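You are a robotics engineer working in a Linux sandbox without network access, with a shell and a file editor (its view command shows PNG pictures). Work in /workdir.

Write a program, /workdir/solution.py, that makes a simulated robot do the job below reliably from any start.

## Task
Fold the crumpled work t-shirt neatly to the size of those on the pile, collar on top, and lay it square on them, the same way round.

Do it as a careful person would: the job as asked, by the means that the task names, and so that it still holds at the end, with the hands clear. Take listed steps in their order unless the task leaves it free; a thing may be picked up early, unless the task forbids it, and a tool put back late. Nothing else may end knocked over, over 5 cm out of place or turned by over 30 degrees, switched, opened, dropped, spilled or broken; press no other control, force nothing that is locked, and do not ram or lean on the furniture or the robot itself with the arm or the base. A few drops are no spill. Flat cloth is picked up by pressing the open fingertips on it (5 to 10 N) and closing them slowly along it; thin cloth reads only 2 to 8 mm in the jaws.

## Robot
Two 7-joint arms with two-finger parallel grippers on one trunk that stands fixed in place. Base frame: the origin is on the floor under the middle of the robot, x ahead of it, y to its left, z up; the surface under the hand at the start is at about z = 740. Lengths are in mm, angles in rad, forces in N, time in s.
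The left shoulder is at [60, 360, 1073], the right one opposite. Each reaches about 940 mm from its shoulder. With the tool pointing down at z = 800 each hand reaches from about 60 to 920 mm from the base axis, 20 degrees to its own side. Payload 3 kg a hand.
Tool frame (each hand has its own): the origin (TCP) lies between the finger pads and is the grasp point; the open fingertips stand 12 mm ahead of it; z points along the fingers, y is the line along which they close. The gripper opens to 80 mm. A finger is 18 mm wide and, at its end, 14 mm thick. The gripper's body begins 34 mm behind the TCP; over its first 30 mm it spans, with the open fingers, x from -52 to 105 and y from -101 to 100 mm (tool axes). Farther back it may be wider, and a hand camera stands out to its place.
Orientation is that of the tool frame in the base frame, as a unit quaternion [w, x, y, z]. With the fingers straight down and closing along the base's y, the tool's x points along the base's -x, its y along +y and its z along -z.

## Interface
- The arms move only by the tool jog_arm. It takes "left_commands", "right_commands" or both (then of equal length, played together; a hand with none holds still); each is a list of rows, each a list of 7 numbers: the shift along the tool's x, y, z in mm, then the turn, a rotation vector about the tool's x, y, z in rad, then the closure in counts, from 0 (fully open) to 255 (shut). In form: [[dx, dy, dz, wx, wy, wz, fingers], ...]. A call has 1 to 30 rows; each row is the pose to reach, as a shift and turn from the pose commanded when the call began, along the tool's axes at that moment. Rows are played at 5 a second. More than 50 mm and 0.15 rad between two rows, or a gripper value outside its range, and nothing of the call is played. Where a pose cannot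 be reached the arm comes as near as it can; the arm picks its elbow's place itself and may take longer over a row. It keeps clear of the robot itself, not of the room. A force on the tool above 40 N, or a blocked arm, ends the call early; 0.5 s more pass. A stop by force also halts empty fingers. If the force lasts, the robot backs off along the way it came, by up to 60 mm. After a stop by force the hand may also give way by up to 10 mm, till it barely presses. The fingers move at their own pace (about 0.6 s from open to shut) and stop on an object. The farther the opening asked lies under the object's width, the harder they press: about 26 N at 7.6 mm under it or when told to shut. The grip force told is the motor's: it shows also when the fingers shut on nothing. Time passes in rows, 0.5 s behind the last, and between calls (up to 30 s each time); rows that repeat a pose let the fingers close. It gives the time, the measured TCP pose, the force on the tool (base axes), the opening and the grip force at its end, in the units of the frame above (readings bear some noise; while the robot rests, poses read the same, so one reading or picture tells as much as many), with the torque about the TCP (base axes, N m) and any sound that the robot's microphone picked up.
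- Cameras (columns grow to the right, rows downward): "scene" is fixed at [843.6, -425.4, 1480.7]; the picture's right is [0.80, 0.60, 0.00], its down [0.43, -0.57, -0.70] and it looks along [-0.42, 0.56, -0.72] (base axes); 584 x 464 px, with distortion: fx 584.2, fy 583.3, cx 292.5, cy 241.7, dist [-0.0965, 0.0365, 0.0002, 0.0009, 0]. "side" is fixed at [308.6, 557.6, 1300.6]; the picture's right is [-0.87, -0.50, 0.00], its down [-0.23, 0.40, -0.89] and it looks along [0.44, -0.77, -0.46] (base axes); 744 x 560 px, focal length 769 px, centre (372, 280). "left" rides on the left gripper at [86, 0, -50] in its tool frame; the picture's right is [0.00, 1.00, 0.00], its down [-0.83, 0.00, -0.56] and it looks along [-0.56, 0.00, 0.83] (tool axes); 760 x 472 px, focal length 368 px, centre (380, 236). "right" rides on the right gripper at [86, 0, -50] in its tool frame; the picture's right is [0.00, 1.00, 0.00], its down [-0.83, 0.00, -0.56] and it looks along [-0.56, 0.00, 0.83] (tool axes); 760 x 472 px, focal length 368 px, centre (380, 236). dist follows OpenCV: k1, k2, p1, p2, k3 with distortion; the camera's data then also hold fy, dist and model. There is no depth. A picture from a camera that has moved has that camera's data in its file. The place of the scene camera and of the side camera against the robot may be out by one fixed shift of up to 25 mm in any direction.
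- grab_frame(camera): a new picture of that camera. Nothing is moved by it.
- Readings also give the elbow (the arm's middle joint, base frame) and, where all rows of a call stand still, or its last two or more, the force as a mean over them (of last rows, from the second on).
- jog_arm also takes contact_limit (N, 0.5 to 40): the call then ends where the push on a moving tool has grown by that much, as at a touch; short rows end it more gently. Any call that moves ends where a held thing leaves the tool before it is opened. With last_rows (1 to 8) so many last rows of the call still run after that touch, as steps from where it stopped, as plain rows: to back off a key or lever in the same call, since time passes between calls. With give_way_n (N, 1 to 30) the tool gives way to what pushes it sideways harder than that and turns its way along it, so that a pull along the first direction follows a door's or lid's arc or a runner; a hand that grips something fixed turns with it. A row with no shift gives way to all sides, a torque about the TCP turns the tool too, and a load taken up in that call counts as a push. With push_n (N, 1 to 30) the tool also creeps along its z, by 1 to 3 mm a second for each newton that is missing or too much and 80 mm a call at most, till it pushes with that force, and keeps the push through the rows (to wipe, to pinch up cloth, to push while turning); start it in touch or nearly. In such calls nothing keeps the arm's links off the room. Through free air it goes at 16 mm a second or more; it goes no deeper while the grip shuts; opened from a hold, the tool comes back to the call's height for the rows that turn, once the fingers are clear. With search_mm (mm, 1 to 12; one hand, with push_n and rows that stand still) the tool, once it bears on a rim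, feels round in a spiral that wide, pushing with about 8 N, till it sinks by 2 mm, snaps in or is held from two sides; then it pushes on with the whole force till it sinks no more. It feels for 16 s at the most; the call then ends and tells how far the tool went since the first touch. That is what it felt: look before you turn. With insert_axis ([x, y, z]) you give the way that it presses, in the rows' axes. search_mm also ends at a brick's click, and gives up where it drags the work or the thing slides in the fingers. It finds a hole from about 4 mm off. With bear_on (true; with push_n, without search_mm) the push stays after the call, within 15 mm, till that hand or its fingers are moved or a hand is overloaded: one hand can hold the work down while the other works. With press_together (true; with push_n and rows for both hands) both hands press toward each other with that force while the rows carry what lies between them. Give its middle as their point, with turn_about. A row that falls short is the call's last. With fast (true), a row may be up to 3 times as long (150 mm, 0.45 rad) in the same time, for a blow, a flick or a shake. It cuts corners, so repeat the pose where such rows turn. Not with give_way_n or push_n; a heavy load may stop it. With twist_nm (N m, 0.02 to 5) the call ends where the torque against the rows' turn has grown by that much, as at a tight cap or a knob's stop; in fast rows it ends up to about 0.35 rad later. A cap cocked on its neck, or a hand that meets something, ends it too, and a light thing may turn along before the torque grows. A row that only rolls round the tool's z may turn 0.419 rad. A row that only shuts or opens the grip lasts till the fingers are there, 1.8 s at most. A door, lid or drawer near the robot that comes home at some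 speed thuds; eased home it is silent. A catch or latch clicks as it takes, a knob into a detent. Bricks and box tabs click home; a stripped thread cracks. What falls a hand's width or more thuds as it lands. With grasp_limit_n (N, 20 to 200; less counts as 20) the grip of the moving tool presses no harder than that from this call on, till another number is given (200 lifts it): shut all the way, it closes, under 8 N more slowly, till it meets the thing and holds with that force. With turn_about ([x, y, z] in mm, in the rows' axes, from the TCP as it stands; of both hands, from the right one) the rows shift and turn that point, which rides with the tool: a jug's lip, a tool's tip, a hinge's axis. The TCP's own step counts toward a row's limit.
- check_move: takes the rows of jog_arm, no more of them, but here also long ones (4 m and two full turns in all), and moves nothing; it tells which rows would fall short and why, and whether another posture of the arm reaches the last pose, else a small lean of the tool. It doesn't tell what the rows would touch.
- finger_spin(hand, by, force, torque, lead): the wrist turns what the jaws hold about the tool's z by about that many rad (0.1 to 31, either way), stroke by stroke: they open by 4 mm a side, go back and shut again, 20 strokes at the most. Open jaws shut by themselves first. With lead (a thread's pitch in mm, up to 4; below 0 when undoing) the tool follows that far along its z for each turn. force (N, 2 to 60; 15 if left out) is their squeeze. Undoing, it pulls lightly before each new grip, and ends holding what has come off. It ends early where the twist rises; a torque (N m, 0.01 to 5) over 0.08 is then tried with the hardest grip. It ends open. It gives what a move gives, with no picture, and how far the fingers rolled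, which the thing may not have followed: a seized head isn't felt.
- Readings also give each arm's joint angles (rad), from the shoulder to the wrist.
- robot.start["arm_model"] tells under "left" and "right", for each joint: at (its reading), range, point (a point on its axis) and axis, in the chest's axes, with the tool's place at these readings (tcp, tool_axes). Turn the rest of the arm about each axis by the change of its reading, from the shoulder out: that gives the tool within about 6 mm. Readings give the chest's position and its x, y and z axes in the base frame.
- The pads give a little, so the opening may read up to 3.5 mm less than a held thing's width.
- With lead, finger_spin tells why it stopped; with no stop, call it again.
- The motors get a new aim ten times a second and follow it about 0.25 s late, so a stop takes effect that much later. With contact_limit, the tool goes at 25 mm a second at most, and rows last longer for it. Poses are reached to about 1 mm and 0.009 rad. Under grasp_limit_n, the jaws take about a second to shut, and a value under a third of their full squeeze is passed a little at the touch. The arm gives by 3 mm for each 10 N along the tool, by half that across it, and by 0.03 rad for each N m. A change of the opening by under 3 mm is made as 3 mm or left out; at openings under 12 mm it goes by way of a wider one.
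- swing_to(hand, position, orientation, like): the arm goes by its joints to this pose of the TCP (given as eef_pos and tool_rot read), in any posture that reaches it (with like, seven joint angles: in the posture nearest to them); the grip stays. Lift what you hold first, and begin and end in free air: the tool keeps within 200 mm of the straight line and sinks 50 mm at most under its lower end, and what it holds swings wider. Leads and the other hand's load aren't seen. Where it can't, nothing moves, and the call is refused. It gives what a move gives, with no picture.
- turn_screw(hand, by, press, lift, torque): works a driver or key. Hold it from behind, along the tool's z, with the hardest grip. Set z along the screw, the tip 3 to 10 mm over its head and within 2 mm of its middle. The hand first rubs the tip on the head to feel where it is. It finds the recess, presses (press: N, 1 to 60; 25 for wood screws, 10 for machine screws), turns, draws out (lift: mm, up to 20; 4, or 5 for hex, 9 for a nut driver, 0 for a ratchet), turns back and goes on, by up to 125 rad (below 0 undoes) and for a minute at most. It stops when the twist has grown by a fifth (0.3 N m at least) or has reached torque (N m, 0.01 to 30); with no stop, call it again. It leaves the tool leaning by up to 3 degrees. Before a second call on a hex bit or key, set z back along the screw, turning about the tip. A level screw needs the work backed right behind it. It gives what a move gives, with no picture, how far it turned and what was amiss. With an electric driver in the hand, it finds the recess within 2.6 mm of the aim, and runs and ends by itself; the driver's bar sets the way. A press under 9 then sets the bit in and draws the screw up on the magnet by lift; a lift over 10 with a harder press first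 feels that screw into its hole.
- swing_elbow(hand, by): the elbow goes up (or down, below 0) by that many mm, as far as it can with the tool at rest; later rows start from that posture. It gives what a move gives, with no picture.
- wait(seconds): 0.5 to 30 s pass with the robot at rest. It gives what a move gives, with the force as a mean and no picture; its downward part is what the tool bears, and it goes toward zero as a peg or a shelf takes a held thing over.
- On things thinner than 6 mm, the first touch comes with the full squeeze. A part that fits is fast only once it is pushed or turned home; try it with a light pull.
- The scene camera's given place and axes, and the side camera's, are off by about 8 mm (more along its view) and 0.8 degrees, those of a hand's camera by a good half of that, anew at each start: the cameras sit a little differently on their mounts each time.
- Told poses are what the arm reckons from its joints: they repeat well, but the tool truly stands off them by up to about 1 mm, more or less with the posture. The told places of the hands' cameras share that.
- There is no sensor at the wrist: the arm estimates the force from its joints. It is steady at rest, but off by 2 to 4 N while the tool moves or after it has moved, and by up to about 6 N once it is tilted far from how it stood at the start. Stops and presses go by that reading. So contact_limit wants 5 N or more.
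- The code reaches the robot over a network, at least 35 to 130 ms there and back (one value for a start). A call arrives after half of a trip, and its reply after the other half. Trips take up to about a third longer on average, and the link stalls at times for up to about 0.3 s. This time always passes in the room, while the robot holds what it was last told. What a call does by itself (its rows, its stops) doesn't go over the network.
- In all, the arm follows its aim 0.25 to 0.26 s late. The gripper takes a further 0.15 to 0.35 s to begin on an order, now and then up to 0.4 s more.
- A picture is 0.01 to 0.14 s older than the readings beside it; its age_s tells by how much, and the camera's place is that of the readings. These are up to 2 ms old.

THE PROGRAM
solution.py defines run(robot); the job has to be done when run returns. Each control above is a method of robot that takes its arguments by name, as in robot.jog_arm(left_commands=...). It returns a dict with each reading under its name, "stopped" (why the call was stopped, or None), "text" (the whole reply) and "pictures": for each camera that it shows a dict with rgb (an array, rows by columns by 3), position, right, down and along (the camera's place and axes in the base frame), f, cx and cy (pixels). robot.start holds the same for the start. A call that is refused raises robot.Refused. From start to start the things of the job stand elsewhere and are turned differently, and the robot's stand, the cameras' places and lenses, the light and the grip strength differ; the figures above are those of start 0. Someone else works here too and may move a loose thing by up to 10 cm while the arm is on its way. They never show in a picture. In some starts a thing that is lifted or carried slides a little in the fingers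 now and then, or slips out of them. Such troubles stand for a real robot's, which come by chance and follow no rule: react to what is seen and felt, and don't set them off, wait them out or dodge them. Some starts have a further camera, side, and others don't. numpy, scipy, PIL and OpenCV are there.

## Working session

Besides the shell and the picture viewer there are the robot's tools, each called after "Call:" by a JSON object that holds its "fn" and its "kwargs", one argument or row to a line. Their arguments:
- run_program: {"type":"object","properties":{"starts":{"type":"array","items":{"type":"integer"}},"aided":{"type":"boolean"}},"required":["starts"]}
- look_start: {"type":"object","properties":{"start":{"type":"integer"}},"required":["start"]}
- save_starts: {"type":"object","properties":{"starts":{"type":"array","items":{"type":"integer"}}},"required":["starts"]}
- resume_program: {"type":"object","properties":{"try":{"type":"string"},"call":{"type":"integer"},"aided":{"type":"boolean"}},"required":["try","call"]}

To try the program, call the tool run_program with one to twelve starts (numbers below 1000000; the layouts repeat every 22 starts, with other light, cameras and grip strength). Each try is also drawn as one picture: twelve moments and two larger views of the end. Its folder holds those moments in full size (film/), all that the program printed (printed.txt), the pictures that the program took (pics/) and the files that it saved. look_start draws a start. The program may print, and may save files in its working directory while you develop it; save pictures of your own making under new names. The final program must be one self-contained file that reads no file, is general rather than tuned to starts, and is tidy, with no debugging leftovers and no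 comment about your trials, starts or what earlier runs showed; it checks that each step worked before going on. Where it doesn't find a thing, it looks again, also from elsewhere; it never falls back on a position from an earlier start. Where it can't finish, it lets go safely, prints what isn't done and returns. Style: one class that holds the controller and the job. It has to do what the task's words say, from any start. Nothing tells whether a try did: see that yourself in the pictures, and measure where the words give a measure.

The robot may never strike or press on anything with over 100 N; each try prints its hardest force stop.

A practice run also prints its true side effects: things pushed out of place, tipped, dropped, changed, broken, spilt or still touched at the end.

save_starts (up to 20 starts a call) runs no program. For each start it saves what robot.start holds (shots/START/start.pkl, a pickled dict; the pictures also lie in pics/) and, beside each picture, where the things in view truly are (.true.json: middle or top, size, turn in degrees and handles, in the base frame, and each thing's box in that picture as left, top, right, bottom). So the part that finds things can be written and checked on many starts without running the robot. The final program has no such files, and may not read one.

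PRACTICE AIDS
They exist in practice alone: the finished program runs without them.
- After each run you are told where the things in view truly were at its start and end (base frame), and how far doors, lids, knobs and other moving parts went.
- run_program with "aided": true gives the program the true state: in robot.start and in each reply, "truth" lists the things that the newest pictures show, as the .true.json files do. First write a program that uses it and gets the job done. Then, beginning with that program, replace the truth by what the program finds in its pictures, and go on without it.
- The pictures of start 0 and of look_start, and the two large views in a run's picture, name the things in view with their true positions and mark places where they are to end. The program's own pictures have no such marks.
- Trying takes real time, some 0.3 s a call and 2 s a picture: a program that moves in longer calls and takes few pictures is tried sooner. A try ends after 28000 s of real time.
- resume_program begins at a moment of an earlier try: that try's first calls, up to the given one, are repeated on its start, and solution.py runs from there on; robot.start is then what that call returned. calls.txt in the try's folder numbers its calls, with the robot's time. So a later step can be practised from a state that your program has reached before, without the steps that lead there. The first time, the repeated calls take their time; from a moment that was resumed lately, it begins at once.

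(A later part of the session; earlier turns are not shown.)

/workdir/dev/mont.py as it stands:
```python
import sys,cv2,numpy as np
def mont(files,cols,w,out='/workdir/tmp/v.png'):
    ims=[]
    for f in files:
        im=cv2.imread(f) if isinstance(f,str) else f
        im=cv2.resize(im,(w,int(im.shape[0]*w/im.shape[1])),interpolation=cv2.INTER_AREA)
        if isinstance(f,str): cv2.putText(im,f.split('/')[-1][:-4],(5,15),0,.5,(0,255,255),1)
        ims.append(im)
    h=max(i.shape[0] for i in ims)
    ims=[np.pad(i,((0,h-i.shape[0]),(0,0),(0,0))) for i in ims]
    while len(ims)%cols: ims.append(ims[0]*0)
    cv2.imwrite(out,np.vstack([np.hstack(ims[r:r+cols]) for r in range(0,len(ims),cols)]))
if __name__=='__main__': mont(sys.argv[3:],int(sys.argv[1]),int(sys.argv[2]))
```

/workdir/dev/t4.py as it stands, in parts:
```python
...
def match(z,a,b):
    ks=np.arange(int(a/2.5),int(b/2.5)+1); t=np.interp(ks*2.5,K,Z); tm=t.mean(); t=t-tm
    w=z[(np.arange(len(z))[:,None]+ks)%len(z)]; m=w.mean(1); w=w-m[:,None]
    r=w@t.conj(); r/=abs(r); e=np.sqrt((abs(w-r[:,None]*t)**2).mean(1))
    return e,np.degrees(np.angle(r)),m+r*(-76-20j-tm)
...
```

View /workdir/tmp/a.png

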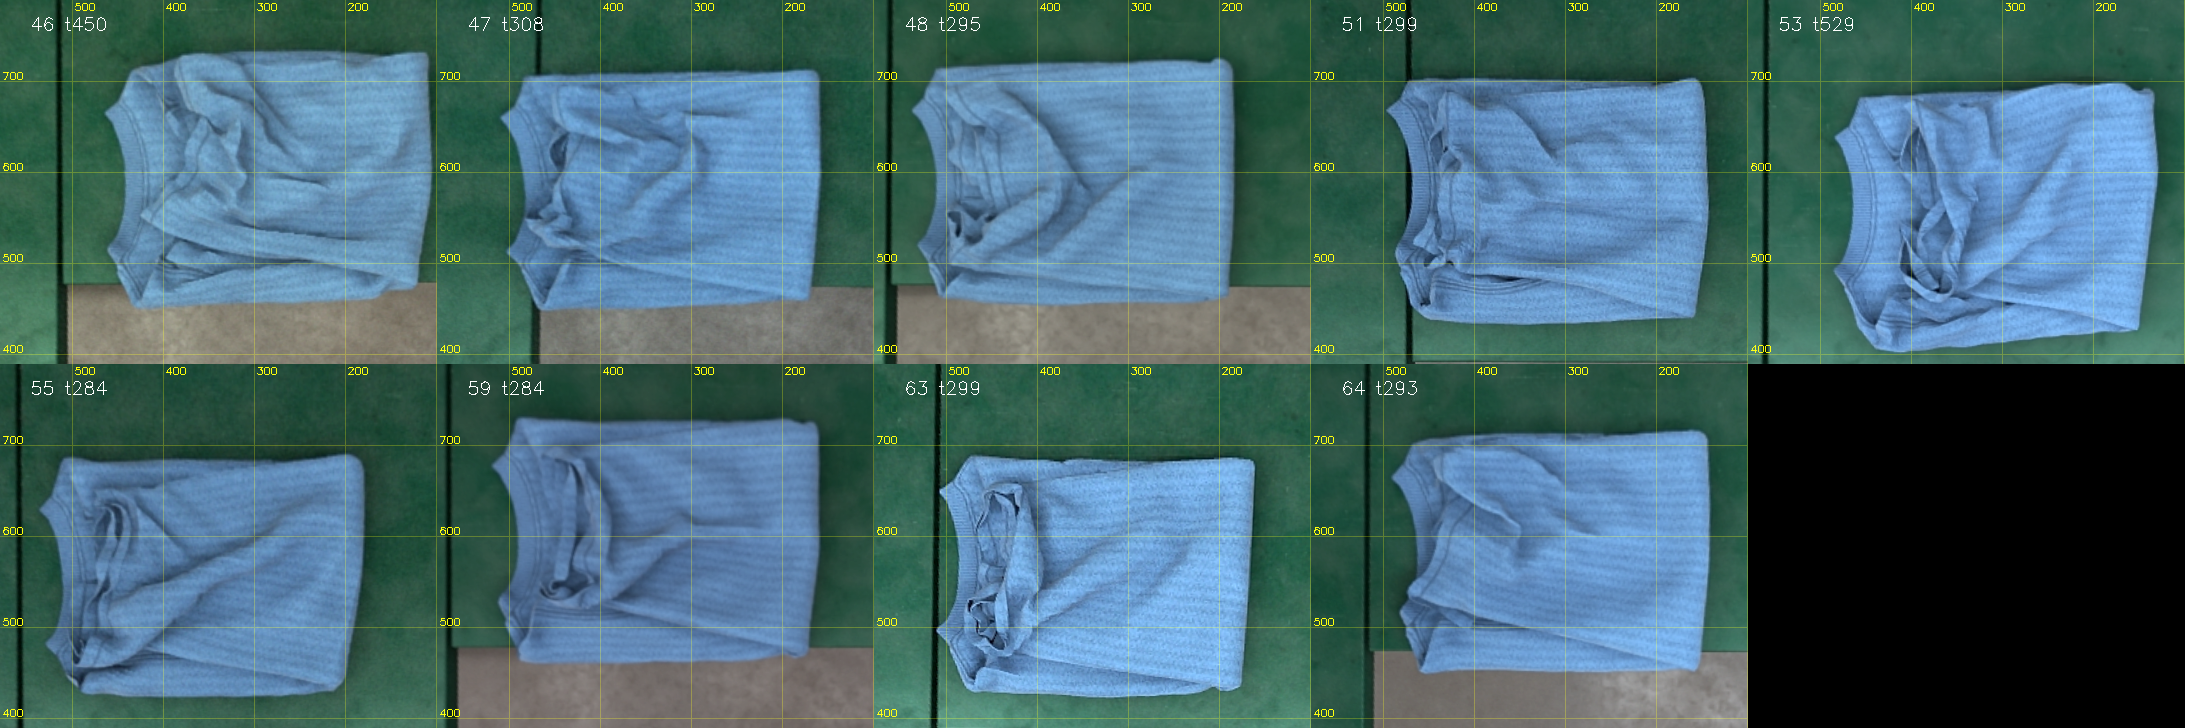

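View /workdir/tmp/v.png

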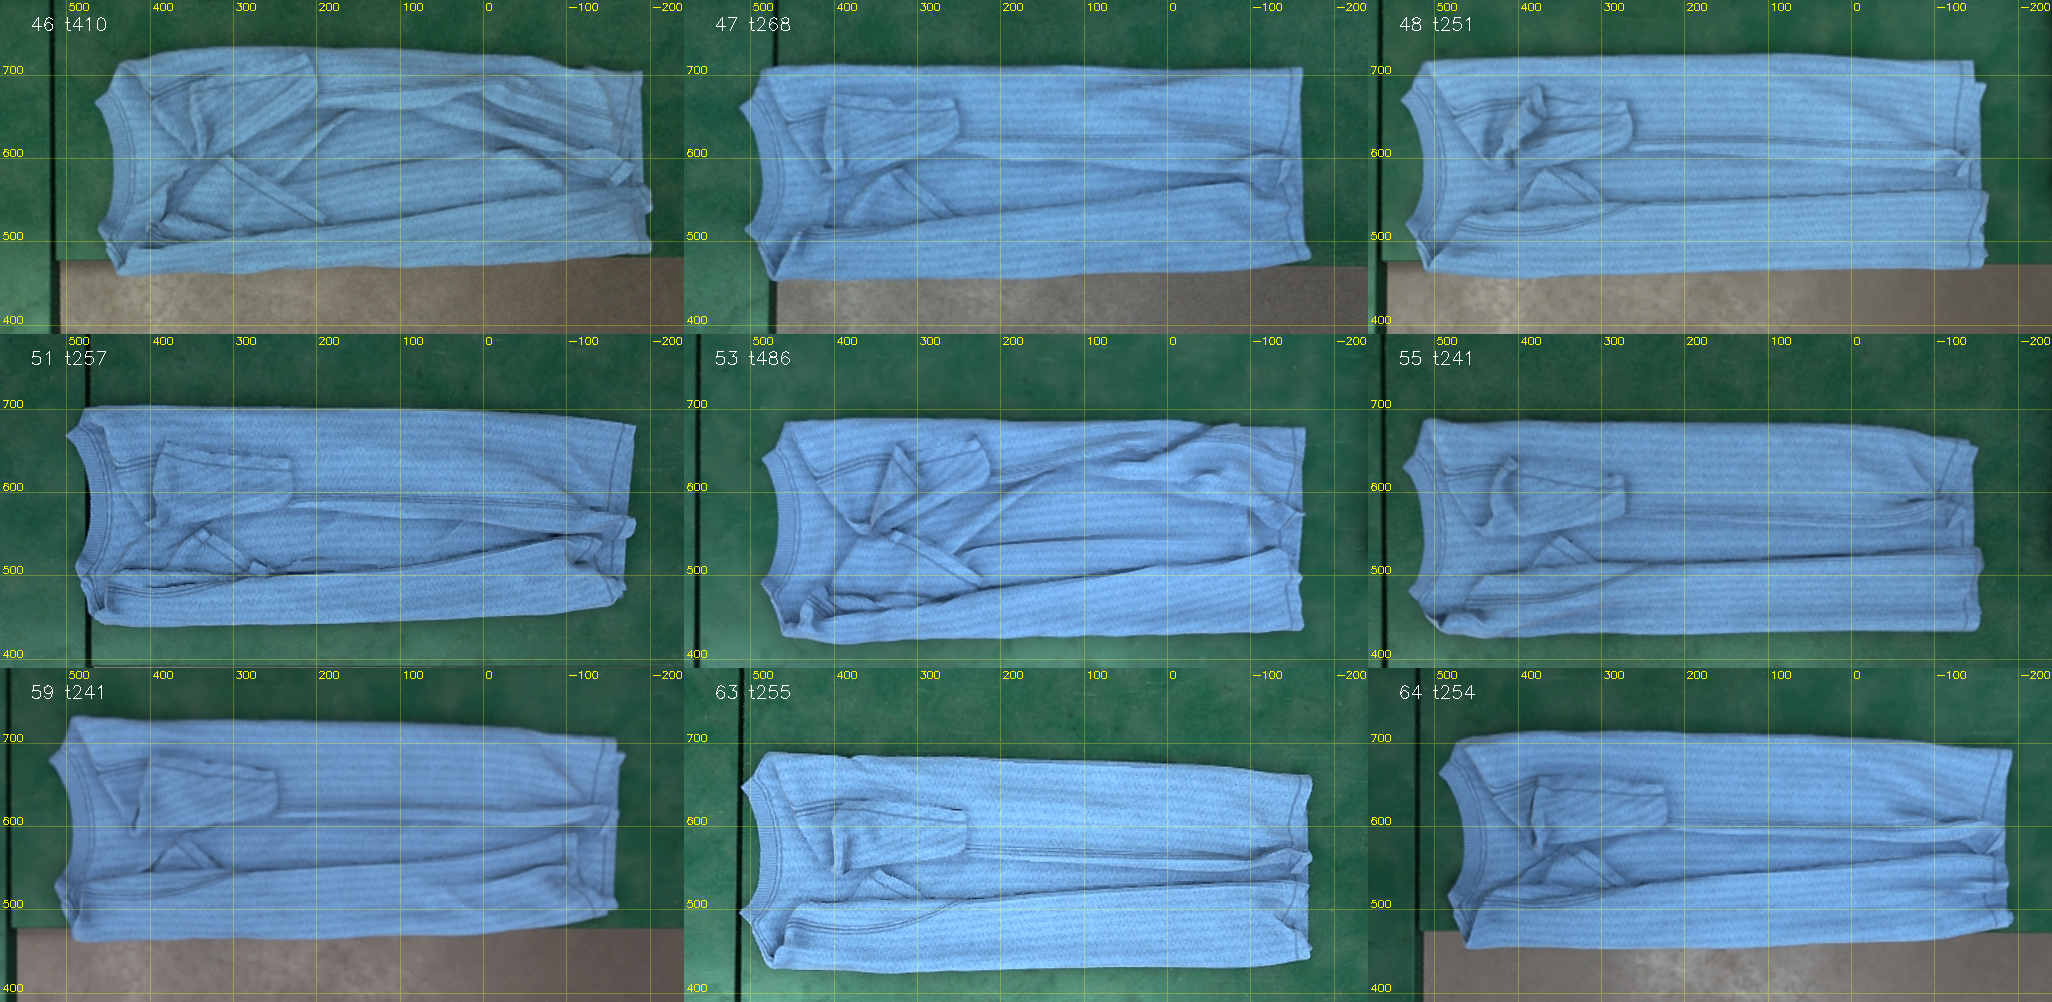

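```bash
cd /workdir && python3 dev/at.py 071 'marks*' 5 1.9 420 1020 -260 600 745 44,50,58; cp tmp/v.png tmp/a.png; python3 dev/at.py 071 'shoulder*' 5 1.9 420 1020 -260 600 745; for s in 44 50 58; do echo == $s; grep -E '^[0-9]+ (TROUBLE|edge target|shoulder|marks|white)' runs/071_start$s/log.txt | cut -c1-120; done
```

```text
24
20
== 44
121 edge target 265 [[911 342] [-0.76 -0.65] [-50 -40 -30]]
121 shoulder [924 86] 500 669
121 TROUBLE the left hand cannot reach the cloth at [911. 342.]
178 edge target 265 [[894 352] [-0.83 -0.56] [-56 -46 -36]]
178 shoulder [916 94] 500 668
226 marks None [710 480] [836 -148] area 217572
226 white 936
264 marks None [778 475] [856 -166] area 236812
264 white 0
304 marks [611 520] [814 462] [856 -170] area 257600
304 white 6216
345 marks [617 514] [822 473] [888 -153] area 261564
345 white 0
384 marks [593 502] [794 444] [818 -193] area 235424
384 white 5612
423 marks [603 512] [810 471] [874 -157] area 256828
423 white 0
458 TROUBLE the shirt does not come to lie smooth and face down
471 marks [595 502] [800 447] [840 -162] area 235192
472 marks [595 502] [798 448] [840 -162] area 235292
472 white 5388
511 marks [623 488] [826 438] [882 -172] area 249628
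511 white 0
550 marks [601 488] [804 433] [844 -172] area 233416
550 white 5868
589 marks [629 473] [828 411] [854 -203] area 237564
589 white 0
629 marks [593 493] [796 443] [854 -157] area 233636
629 white 5216
== 50
130 edge target 215 [[864 380] [-0.86 -0.51] [-59 -49 -39]]
130 shoulder [945 182] 532 617
179 marks [605 578] [808 524] [824 -116] area 216312
179 white 2668
218 marks [683 576] [884 517] [926 -122] area 267756
218 white 0
218 edge target 50 [[922 482] [-0.51 -0.86] [-200]]
218 TROUBLE the left hand cannot reach the cloth at [922. 482.]
324 edge target 215 [[756 494] [-0.5 -0.86] [-30 -20 -10.19]]
324 shoulder [788 292] 501 667
373 marks None [539 440] [932 59] area 177804
373 TROUBLE the shirt does not lie flat
383 marks None [539 440] [932 59] area 177676
478 edge target 215 [[715 552] [-1 0.02] [-91 -81 -71]]
478 shoulder [698 338] 500 709
478 TROUBLE the shoulder does not show on the spread shirt
533 edge target 265 [[915 373] [-1 0.03] [-92 -82 -72]]
533 shoulder [957 106] 501 639
533 TROUBLE the left hand cannot reach the cloth at [915. 373.]
546 marks None [672 602] [954 95] area 205872
638 edge target 215 [[817 414] [-0.57 -0.82] [-35 -25 -15.02]]
638 shoulder [907 226] 529 619
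== 58
127 edge target 265 [[897 313] [-0.98 -0.19] [-79 -69 -59]]
127 shoulder [945 52] 500 638
127 TROUBLE the left hand cannot reach the cloth at [897. 313.]
186 edge target 265 [[902 312] [-0.96 -0.3] [-73 -63 -53]]
186 shoulder [948 52] 501 639
186 TROUBLE the left hand cannot reach the cloth at [902. 312.]
246 edge target 265 [[896 344] [-0.96 -0.27] [-74 -64 -54]]
246 shoulder [928 82] 501 661
246 TROUBLE the left hand cannot reach the cloth at [896. 344.]
259 marks None [642 541] [916 35] area 198792
358 edge target 215 [[874 328] [-0.9 -0.43] [-65 -55 -45]]
358 shoulder [935 122] 528 634
406 marks [552 512] [756 473] [804 -150] area 229032
406 white 2192
445 marks [595 516] [798 466] [864 -167] area 256224
445 white 0
484 marks [569 525] [774 475] [846 -161] area 244456
484 white 5428
524 marks [599 522] [804 473] [862 -150] area 258892
524 white 0
564 marks [593 503] [798 448] [856 -166] area 244392
564 white 6008
603 marks [627 484] [824 420] [838 -198] area 249744
603 white 0
638 TROUBLE the shirt does not come to lie smooth and face down
```

View /workdir/tmp/a.png

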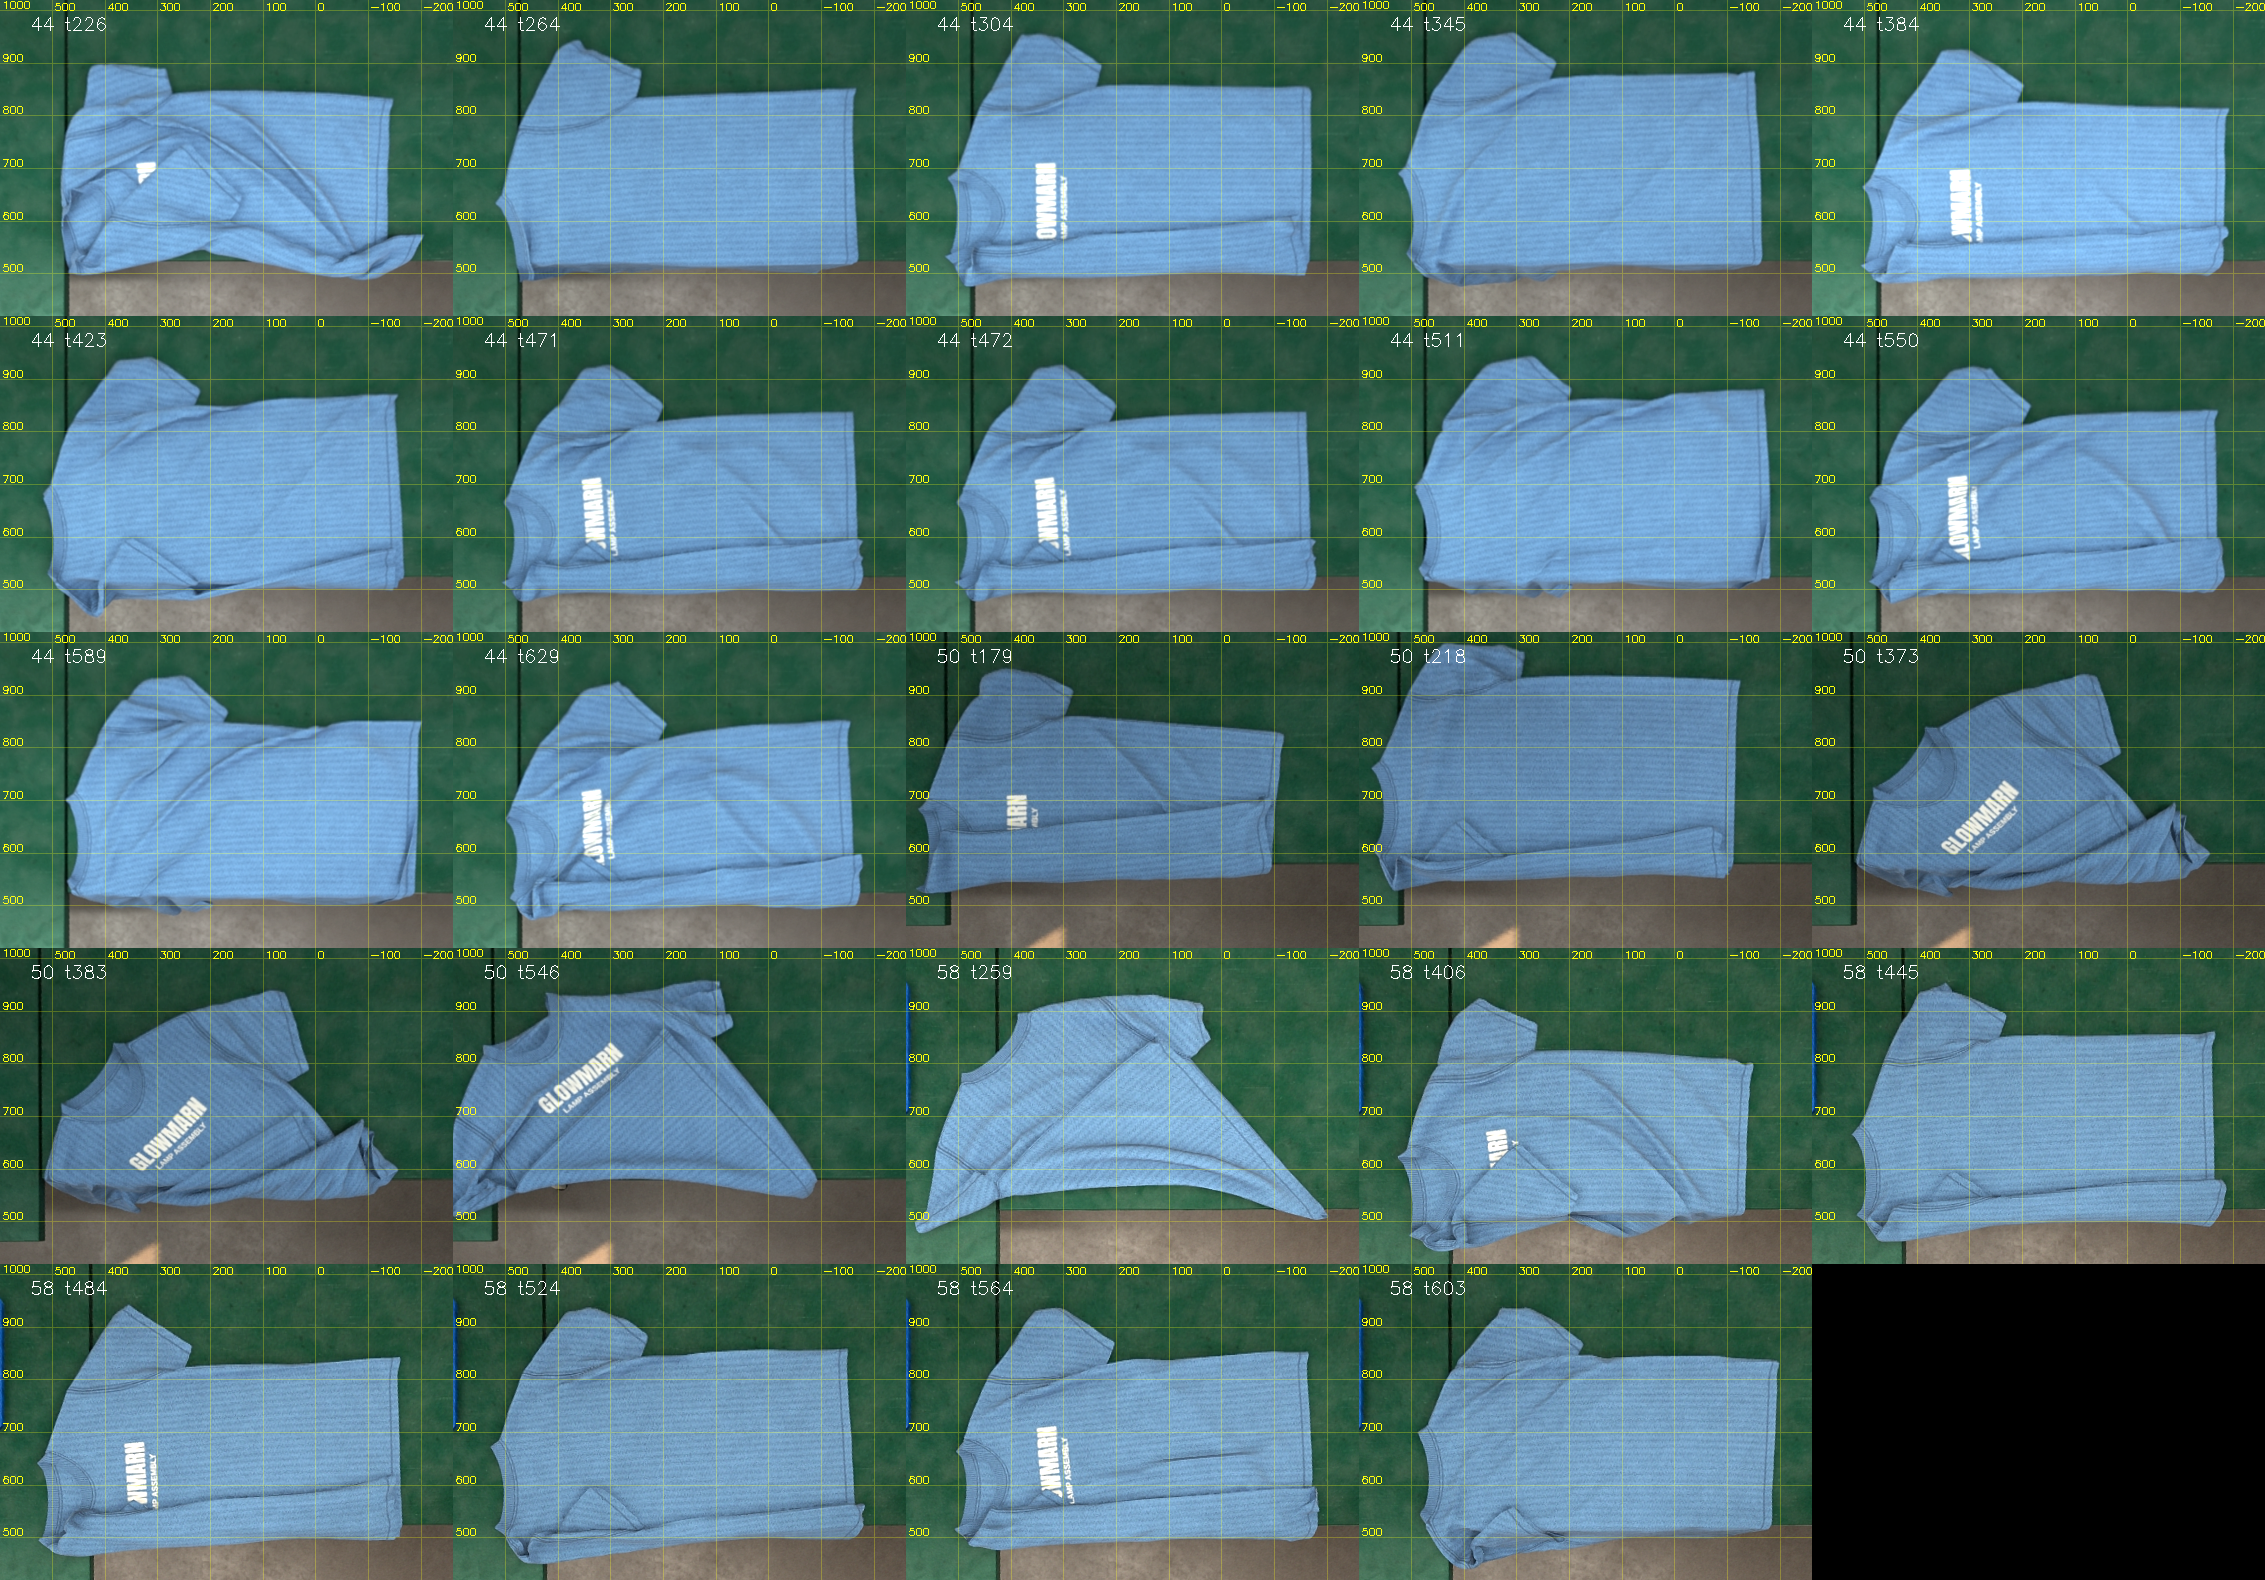

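View /workdir/tmp/v.png

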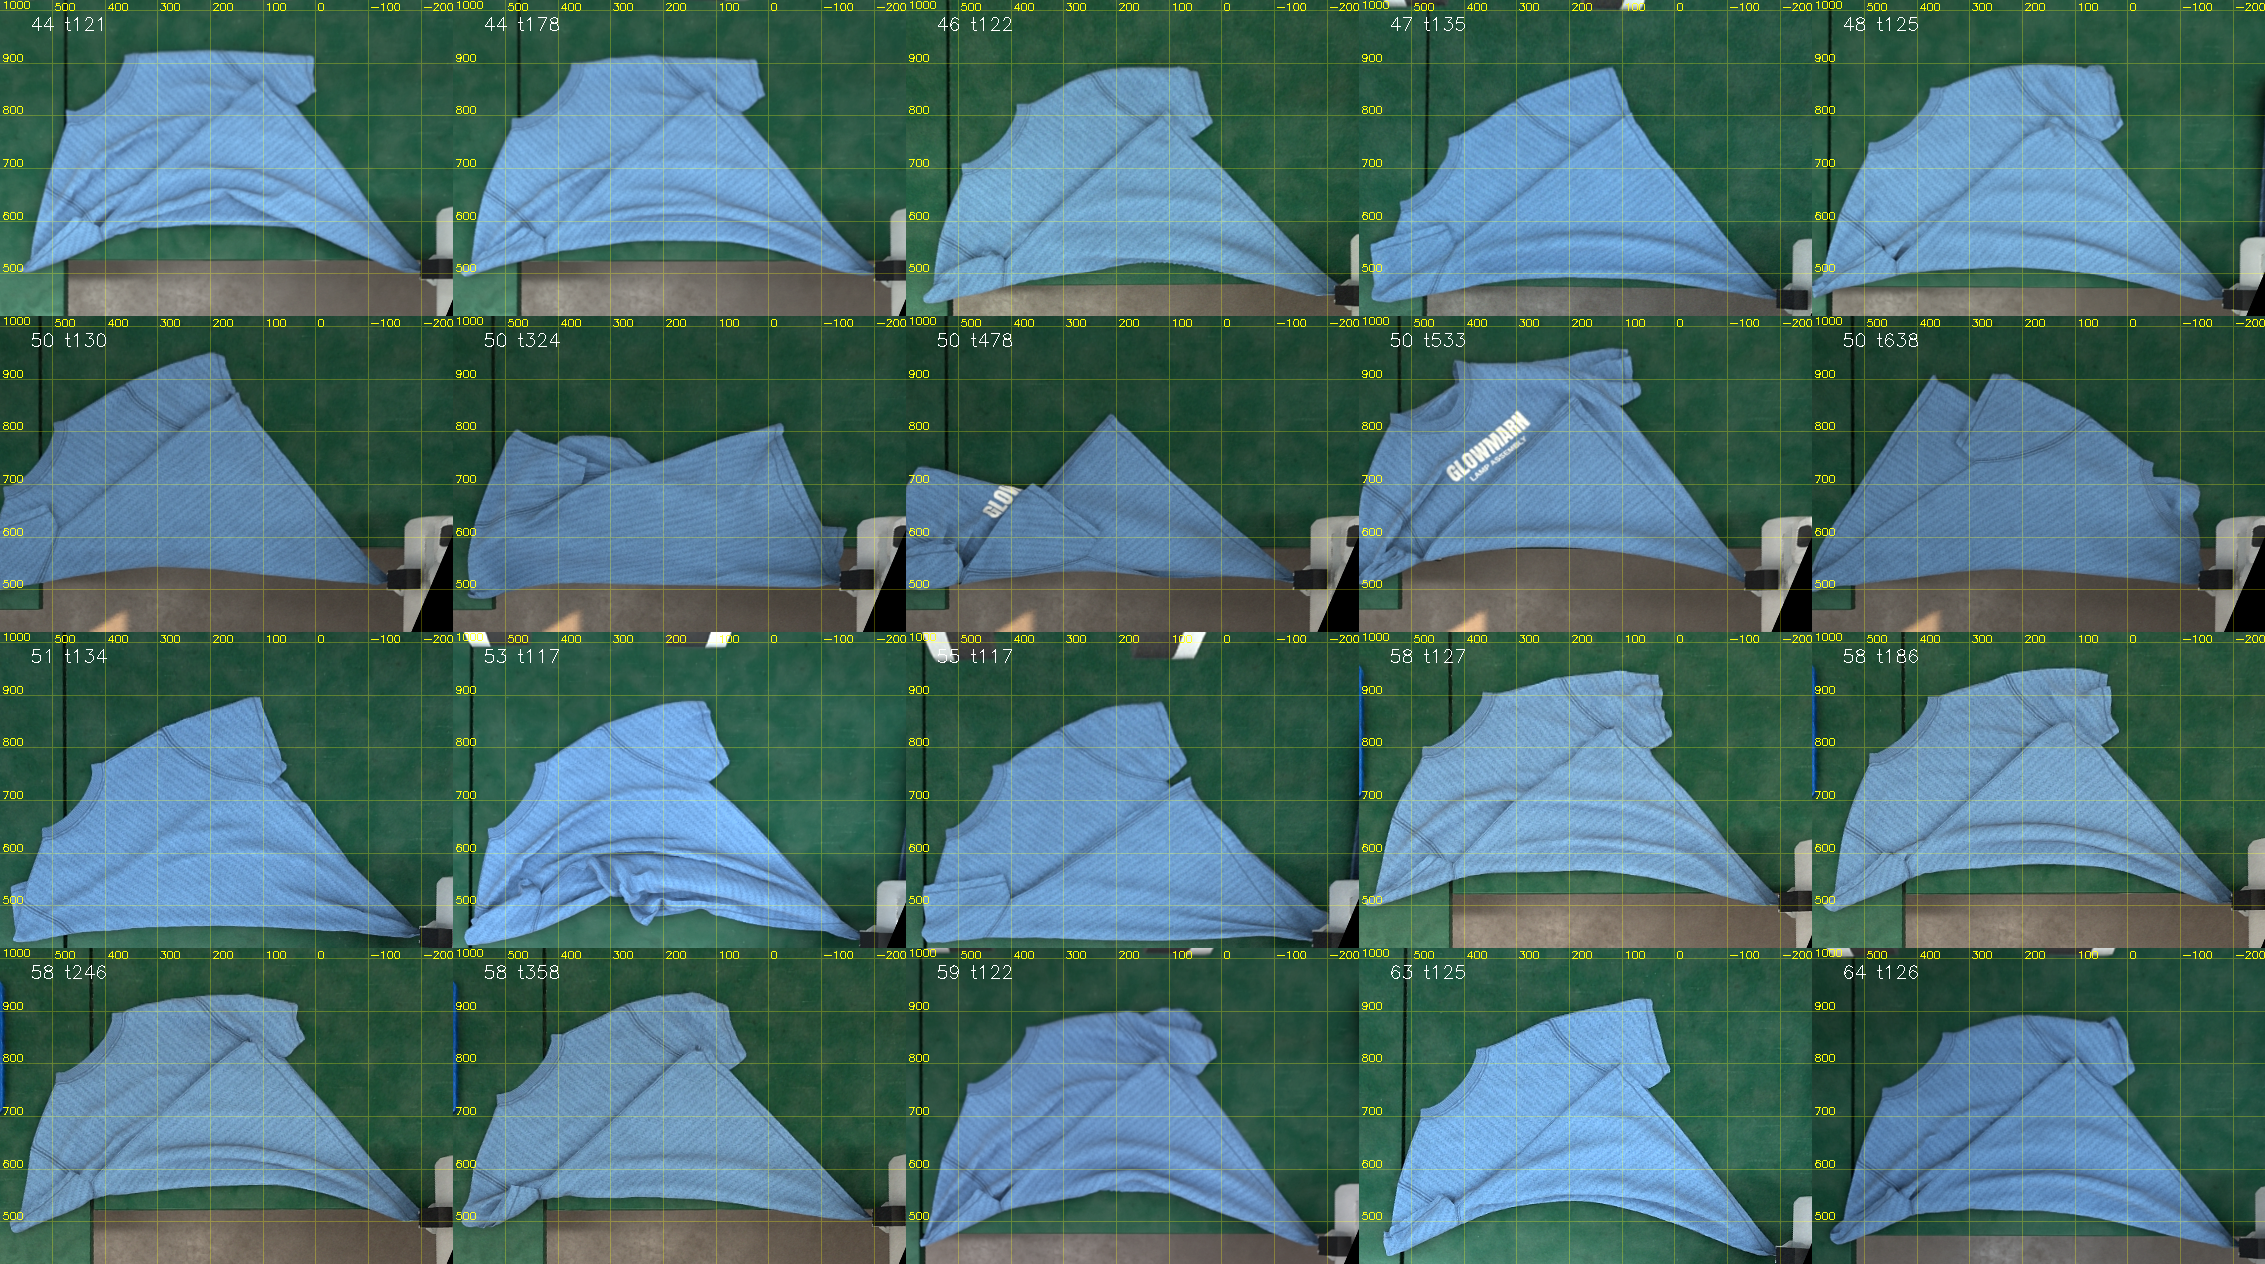

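```bash
cd /workdir && python3 - <<'E'
import glob,re,numpy as np
for f in sorted(glob.glob('runs/071*/log.txt')):
    L=open(f).read().splitlines(); m=re.search(r'edge (\d+) near (\d+) hem (\S+)',open(f).read()); edge,near,hem=map(float,m.groups())
    lay=[];T=None;pin=None
    for i,l in enumerate(L):
        if '  . lay_by_side' in l: lay.append(l)
        if '  . pinch' in l: pin=l
        if re.match(r'\d+   T',l): T=l
        if re.match(r'\d+ marks',l): mk=l
        if re.match(r'\d+ flat',l):
            n=re.search(r'marks \[(\d+) (\d+)\]',mk); nx,ny=map(float,n.groups()); v=list(map(float,re.findall(r'-?\d+',l)[1:]))
            w=re.findall(r'w([\d.]+)',lay[-1]); p=re.findall(r'[lr]:\[(\S+) (\S+) ',lay[-2])
            print(f[9:16],l.split()[0],'edge',edge,'neck-mid',nx-near-132,'crease-near',[nx+x-near for x in v[:5]],'far',v[7:10],'w',w,'turn',p,'ny-hem',ny-hem)
E
grep -A14 -m1 '^1[0-9][0-9] white' runs/071_start53/log.txt | cut -c1-150
```

```text
start44 345 edge 528.0 neck-mid -5.0 crease-near [-6.0, 6.0, 26.0, 28.0, 24.0] far [265.0, 265.0, 269.0] w ['2.8', '3.1'] turn [('465', '453'), ('432', '-172')] ny-hem 705.0
start44 423 edge 528.0 neck-mid -19.0 crease-near [-36.0, -4.0, 6.0, 20.0, 16.0] far [251.0, 267.0, 271.0] w ['3.5', '3.1'] turn [('467', '456'), ('429', '-173')] ny-hem 703.0
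start44 511 edge 528.0 neck-mid 1.0 crease-near [8.0, 2.0, 26.0, 20.0, 18.0] far [245.0, 247.0, 261.0] w ['3.1', '3.1'] turn [('465', '432'), ('430', '-172')] ny-hem 679.0
start44 589 edge 528.0 neck-mid 7.0 crease-near [12.0, 6.0, 28.0, 18.0, 18.0] far [223.0, 213.0, 227.0] w ['2.8', '3.8'] turn [('465', '425'), ('430', '-171')] ny-hem 664.0
start46 214 edge 480.0 neck-mid -22.0 crease-near [-17.0, -15.0, -9.0, -3.0, 3.0] far [269.0, 275.0, 287.0] w ['3.1', '2.7'] turn [('453', '449'), ('417', '-180')] ny-hem 715.0
start46 294 edge 480.0 neck-mid 12.0 crease-near [-7.0, -13.0, -11.0, -5.0, 1.0] far [239.0, 251.0, 261.0] w ['2.7', '3.1'] turn [('452', '404'), ('414', '-181')] ny-hem 671.0
start46 373 edge 480.0 neck-mid -14.0 crease-near [-13.0, -7.0, -3.0, -3.0, 5.0] far [233.0, 245.0, 271.0] w ['3.1', '3.1'] turn [('452', '405'), ('415', '-181')] ny-hem 668.0
start47 226 edge 480.0 neck-mid -16.0 crease-near [-15.0, -13.0, -15.0, -7.0, -5.0] far [255.0, 257.0, 259.0] w ['3.2', '4.1'] turn [('451', '439'), ('415', '-180')] ny-hem 708.0
start48 214 edge 480.0 neck-mid -6.0 crease-near [-11.0, -11.0, -7.0, -5.0, -3.0] far [251.0, 253.0, 253.0] w ['3.4', '3.7'] turn [('449', '483'), ('415', '-146')] ny-hem 705.0
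start50 218 edge 578.0 neck-mid 11.0 crease-near [-2.0, 6.0, 12.0, 14.0, 16.0] far [253.0, 253.0, 249.0] w ['2.7', '3.8'] turn [('512', '527'), ('479', '-107')] ny-hem 701.0
start51 218 edge 384.0 neck-mid 11.0 crease-near [-8.0, -4.0, -2.0, 2.0, 8.0] far [257.0, 263.0, 261.0] w ['2.9', '3.2'] turn [('416', '438'), ('383', '-181')] ny-hem 693.0
start53 206 edge 384.0 neck-mid 28.0 crease-near [-4.0, -10.0, -10.0, -8.0, 4.0] far [250.0, 248.0, 244.0] w ['3.0', '3.0'] turn [('414', '416'), ('378', '-148')] ny-hem 642.0
start53 280 edge 384.0 neck-mid 17.0 crease-near [-16.0, -20.0, -20.0, -18.0, -12.0] far [227.0, 219.0, 207.0] w ['2.2', '4.0'] turn [('416', '466'), ('379', '-147')] ny-hem 668.0
start53 358 edge 384.0 neck-mid 21.0 crease-near [-8.0, -10.0, -10.0, -6.0, 2.0] far [233.0, 231.0, 241.0] w ['3.0', '3.2'] turn [('414', '455'), ('379', '-143')] ny-hem 663.0
start53 448 edge 384.0 neck-mid -7.0 crease-near [-22.0, -16.0, -14.0, -12.0, -10.0] far [205.0, 223.0, 233.0] w ['3.0', '4.0'] turn [('414', '423'), ('378', '-148')] ny-hem 648.0
start55 198 edge 382.0 neck-mid -7.0 crease-near [-8.0, -4.0, -6.0, -2.0, -2.0] far [251.0, 249.0, 247.0] w ['3.2', '3.2'] turn [('416', '480'), ('378', '-141')] ny-hem 708.0
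start58 445 edge 528.0 neck-mid -27.0 crease-near [-20.0, 0.0, 12.0, 16.0, 14.0] far [265.0, 263.0, 265.0] w ['4.5', '2.9'] turn [('464', '444'), ('431', '-174')] ny-hem 707.0
start58 524 edge 528.0 neck-mid -23.0 crease-near [-36.0, -16.0, 0.0, 12.0, 14.0] far [251.0, 261.0, 261.0] w ['2.7', '3.8'] turn [('469', '460'), ('433', '-174')] ny-hem 713.0
start58 603 edge 528.0 neck-mid 5.0 crease-near [-42.0, -10.0, 6.0, 18.0, 18.0] far [221.0, 223.0, 221.0] w ['2.9', '4.3'] turn [('463', '439'), ('429', '-175')] ny-hem 675.0
start59 206 edge 482.0 neck-mid 0.0 crease-near [-9.0, -7.0, -9.0, -3.0, 5.0] far [251.0, 243.0, 247.0] w ['2.3', '2.6'] turn [('452', '475'), ('416', '-152')] ny-hem 696.0
start63 216 edge 384.0 neck-mid -3.0 crease-near [-14.0, -16.0, -12.0, -10.0, -10.0] far [243.0, 247.0, 245.0] w ['4.0', '3.1'] turn [('415', '450'), ('381', '-167')] ny-hem 699.0
start64 215 edge 482.0 neck-mid -10.0 crease-near [-15.0, -17.0, -17.0, -11.0, -9.0] far [259.0, 257.0, 257.0] w ['2.9', '3.6'] turn [('451', '428'), ('416', '-182')] ny-hem 692.0
165 white 4192
172   . pinch l:[778 461 760] F[1, 1, 1] w39.8 r:[791 -78 760] F[-1, -2, -2] w40.2 
173   . pinch l:[780 461 756] F[-4, 2, 7] w39.8 r:[792 -77 755] F[-4, -4, 7] w40.2 
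180   . pinch l:[780 462 756] F[-2, 0, 8] w3.2 r:[793 -77 755] F[0, 1, 6] w3.5 
183   . turn_face_down l:[619 461 1143] F[1, 1, 0] w3.0 r:[621 -77 1143] F[-1, -2, -3] w3.0 
186   . lift_by_side l:[638 418 1372] F[1, 2, 1] w3.0 r:[639 -147 1386] F[-1, -1, -1] w3.0 
189   . lay_by_side l:[940 418 1291] F[1, 1, 1] w3.0 r:[940 -147 1305] F[-3, -2, -2] w3.0 
194   . lay_by_side l:[414 416 775] F[1, 0, -1] w3.0 r:[378 -148 776] F[0, 0, -2] w3.0 
197   . lay_by_side l:[474 418 773] F[0, 2, 1] w3.0 r:[522 -146 773] F[-3, -1, 0] w3.0 
198   . let_go l:[474 418 773] F[0, 2, 1] w34.0 r:[522 -146 773] F[-3, -1, 0] w34.0 
200   . let_go l:[474 417 862] F[-1, 0, 0] w34.0 r:[521 -146 863] F[-1, -1, 0] w34.0 
206   T 14 [[832 -182 742] [519 -157 760] [560 344 751] [930 362 745]] neck [601 463 742] open 0.79 top 778 box 
206 neck [1.11 [[674 492] [524 474]]]
206 marks [600 483] [806 446] [842 -185] area 280272
206 white 0
```

```bash
cd /workdir && python3 dev/at.py 071 'marks*' 6 2.1 400 1000 -260 600 745 46,47,48,51,53,55,59,63,64
```

```text
29
```

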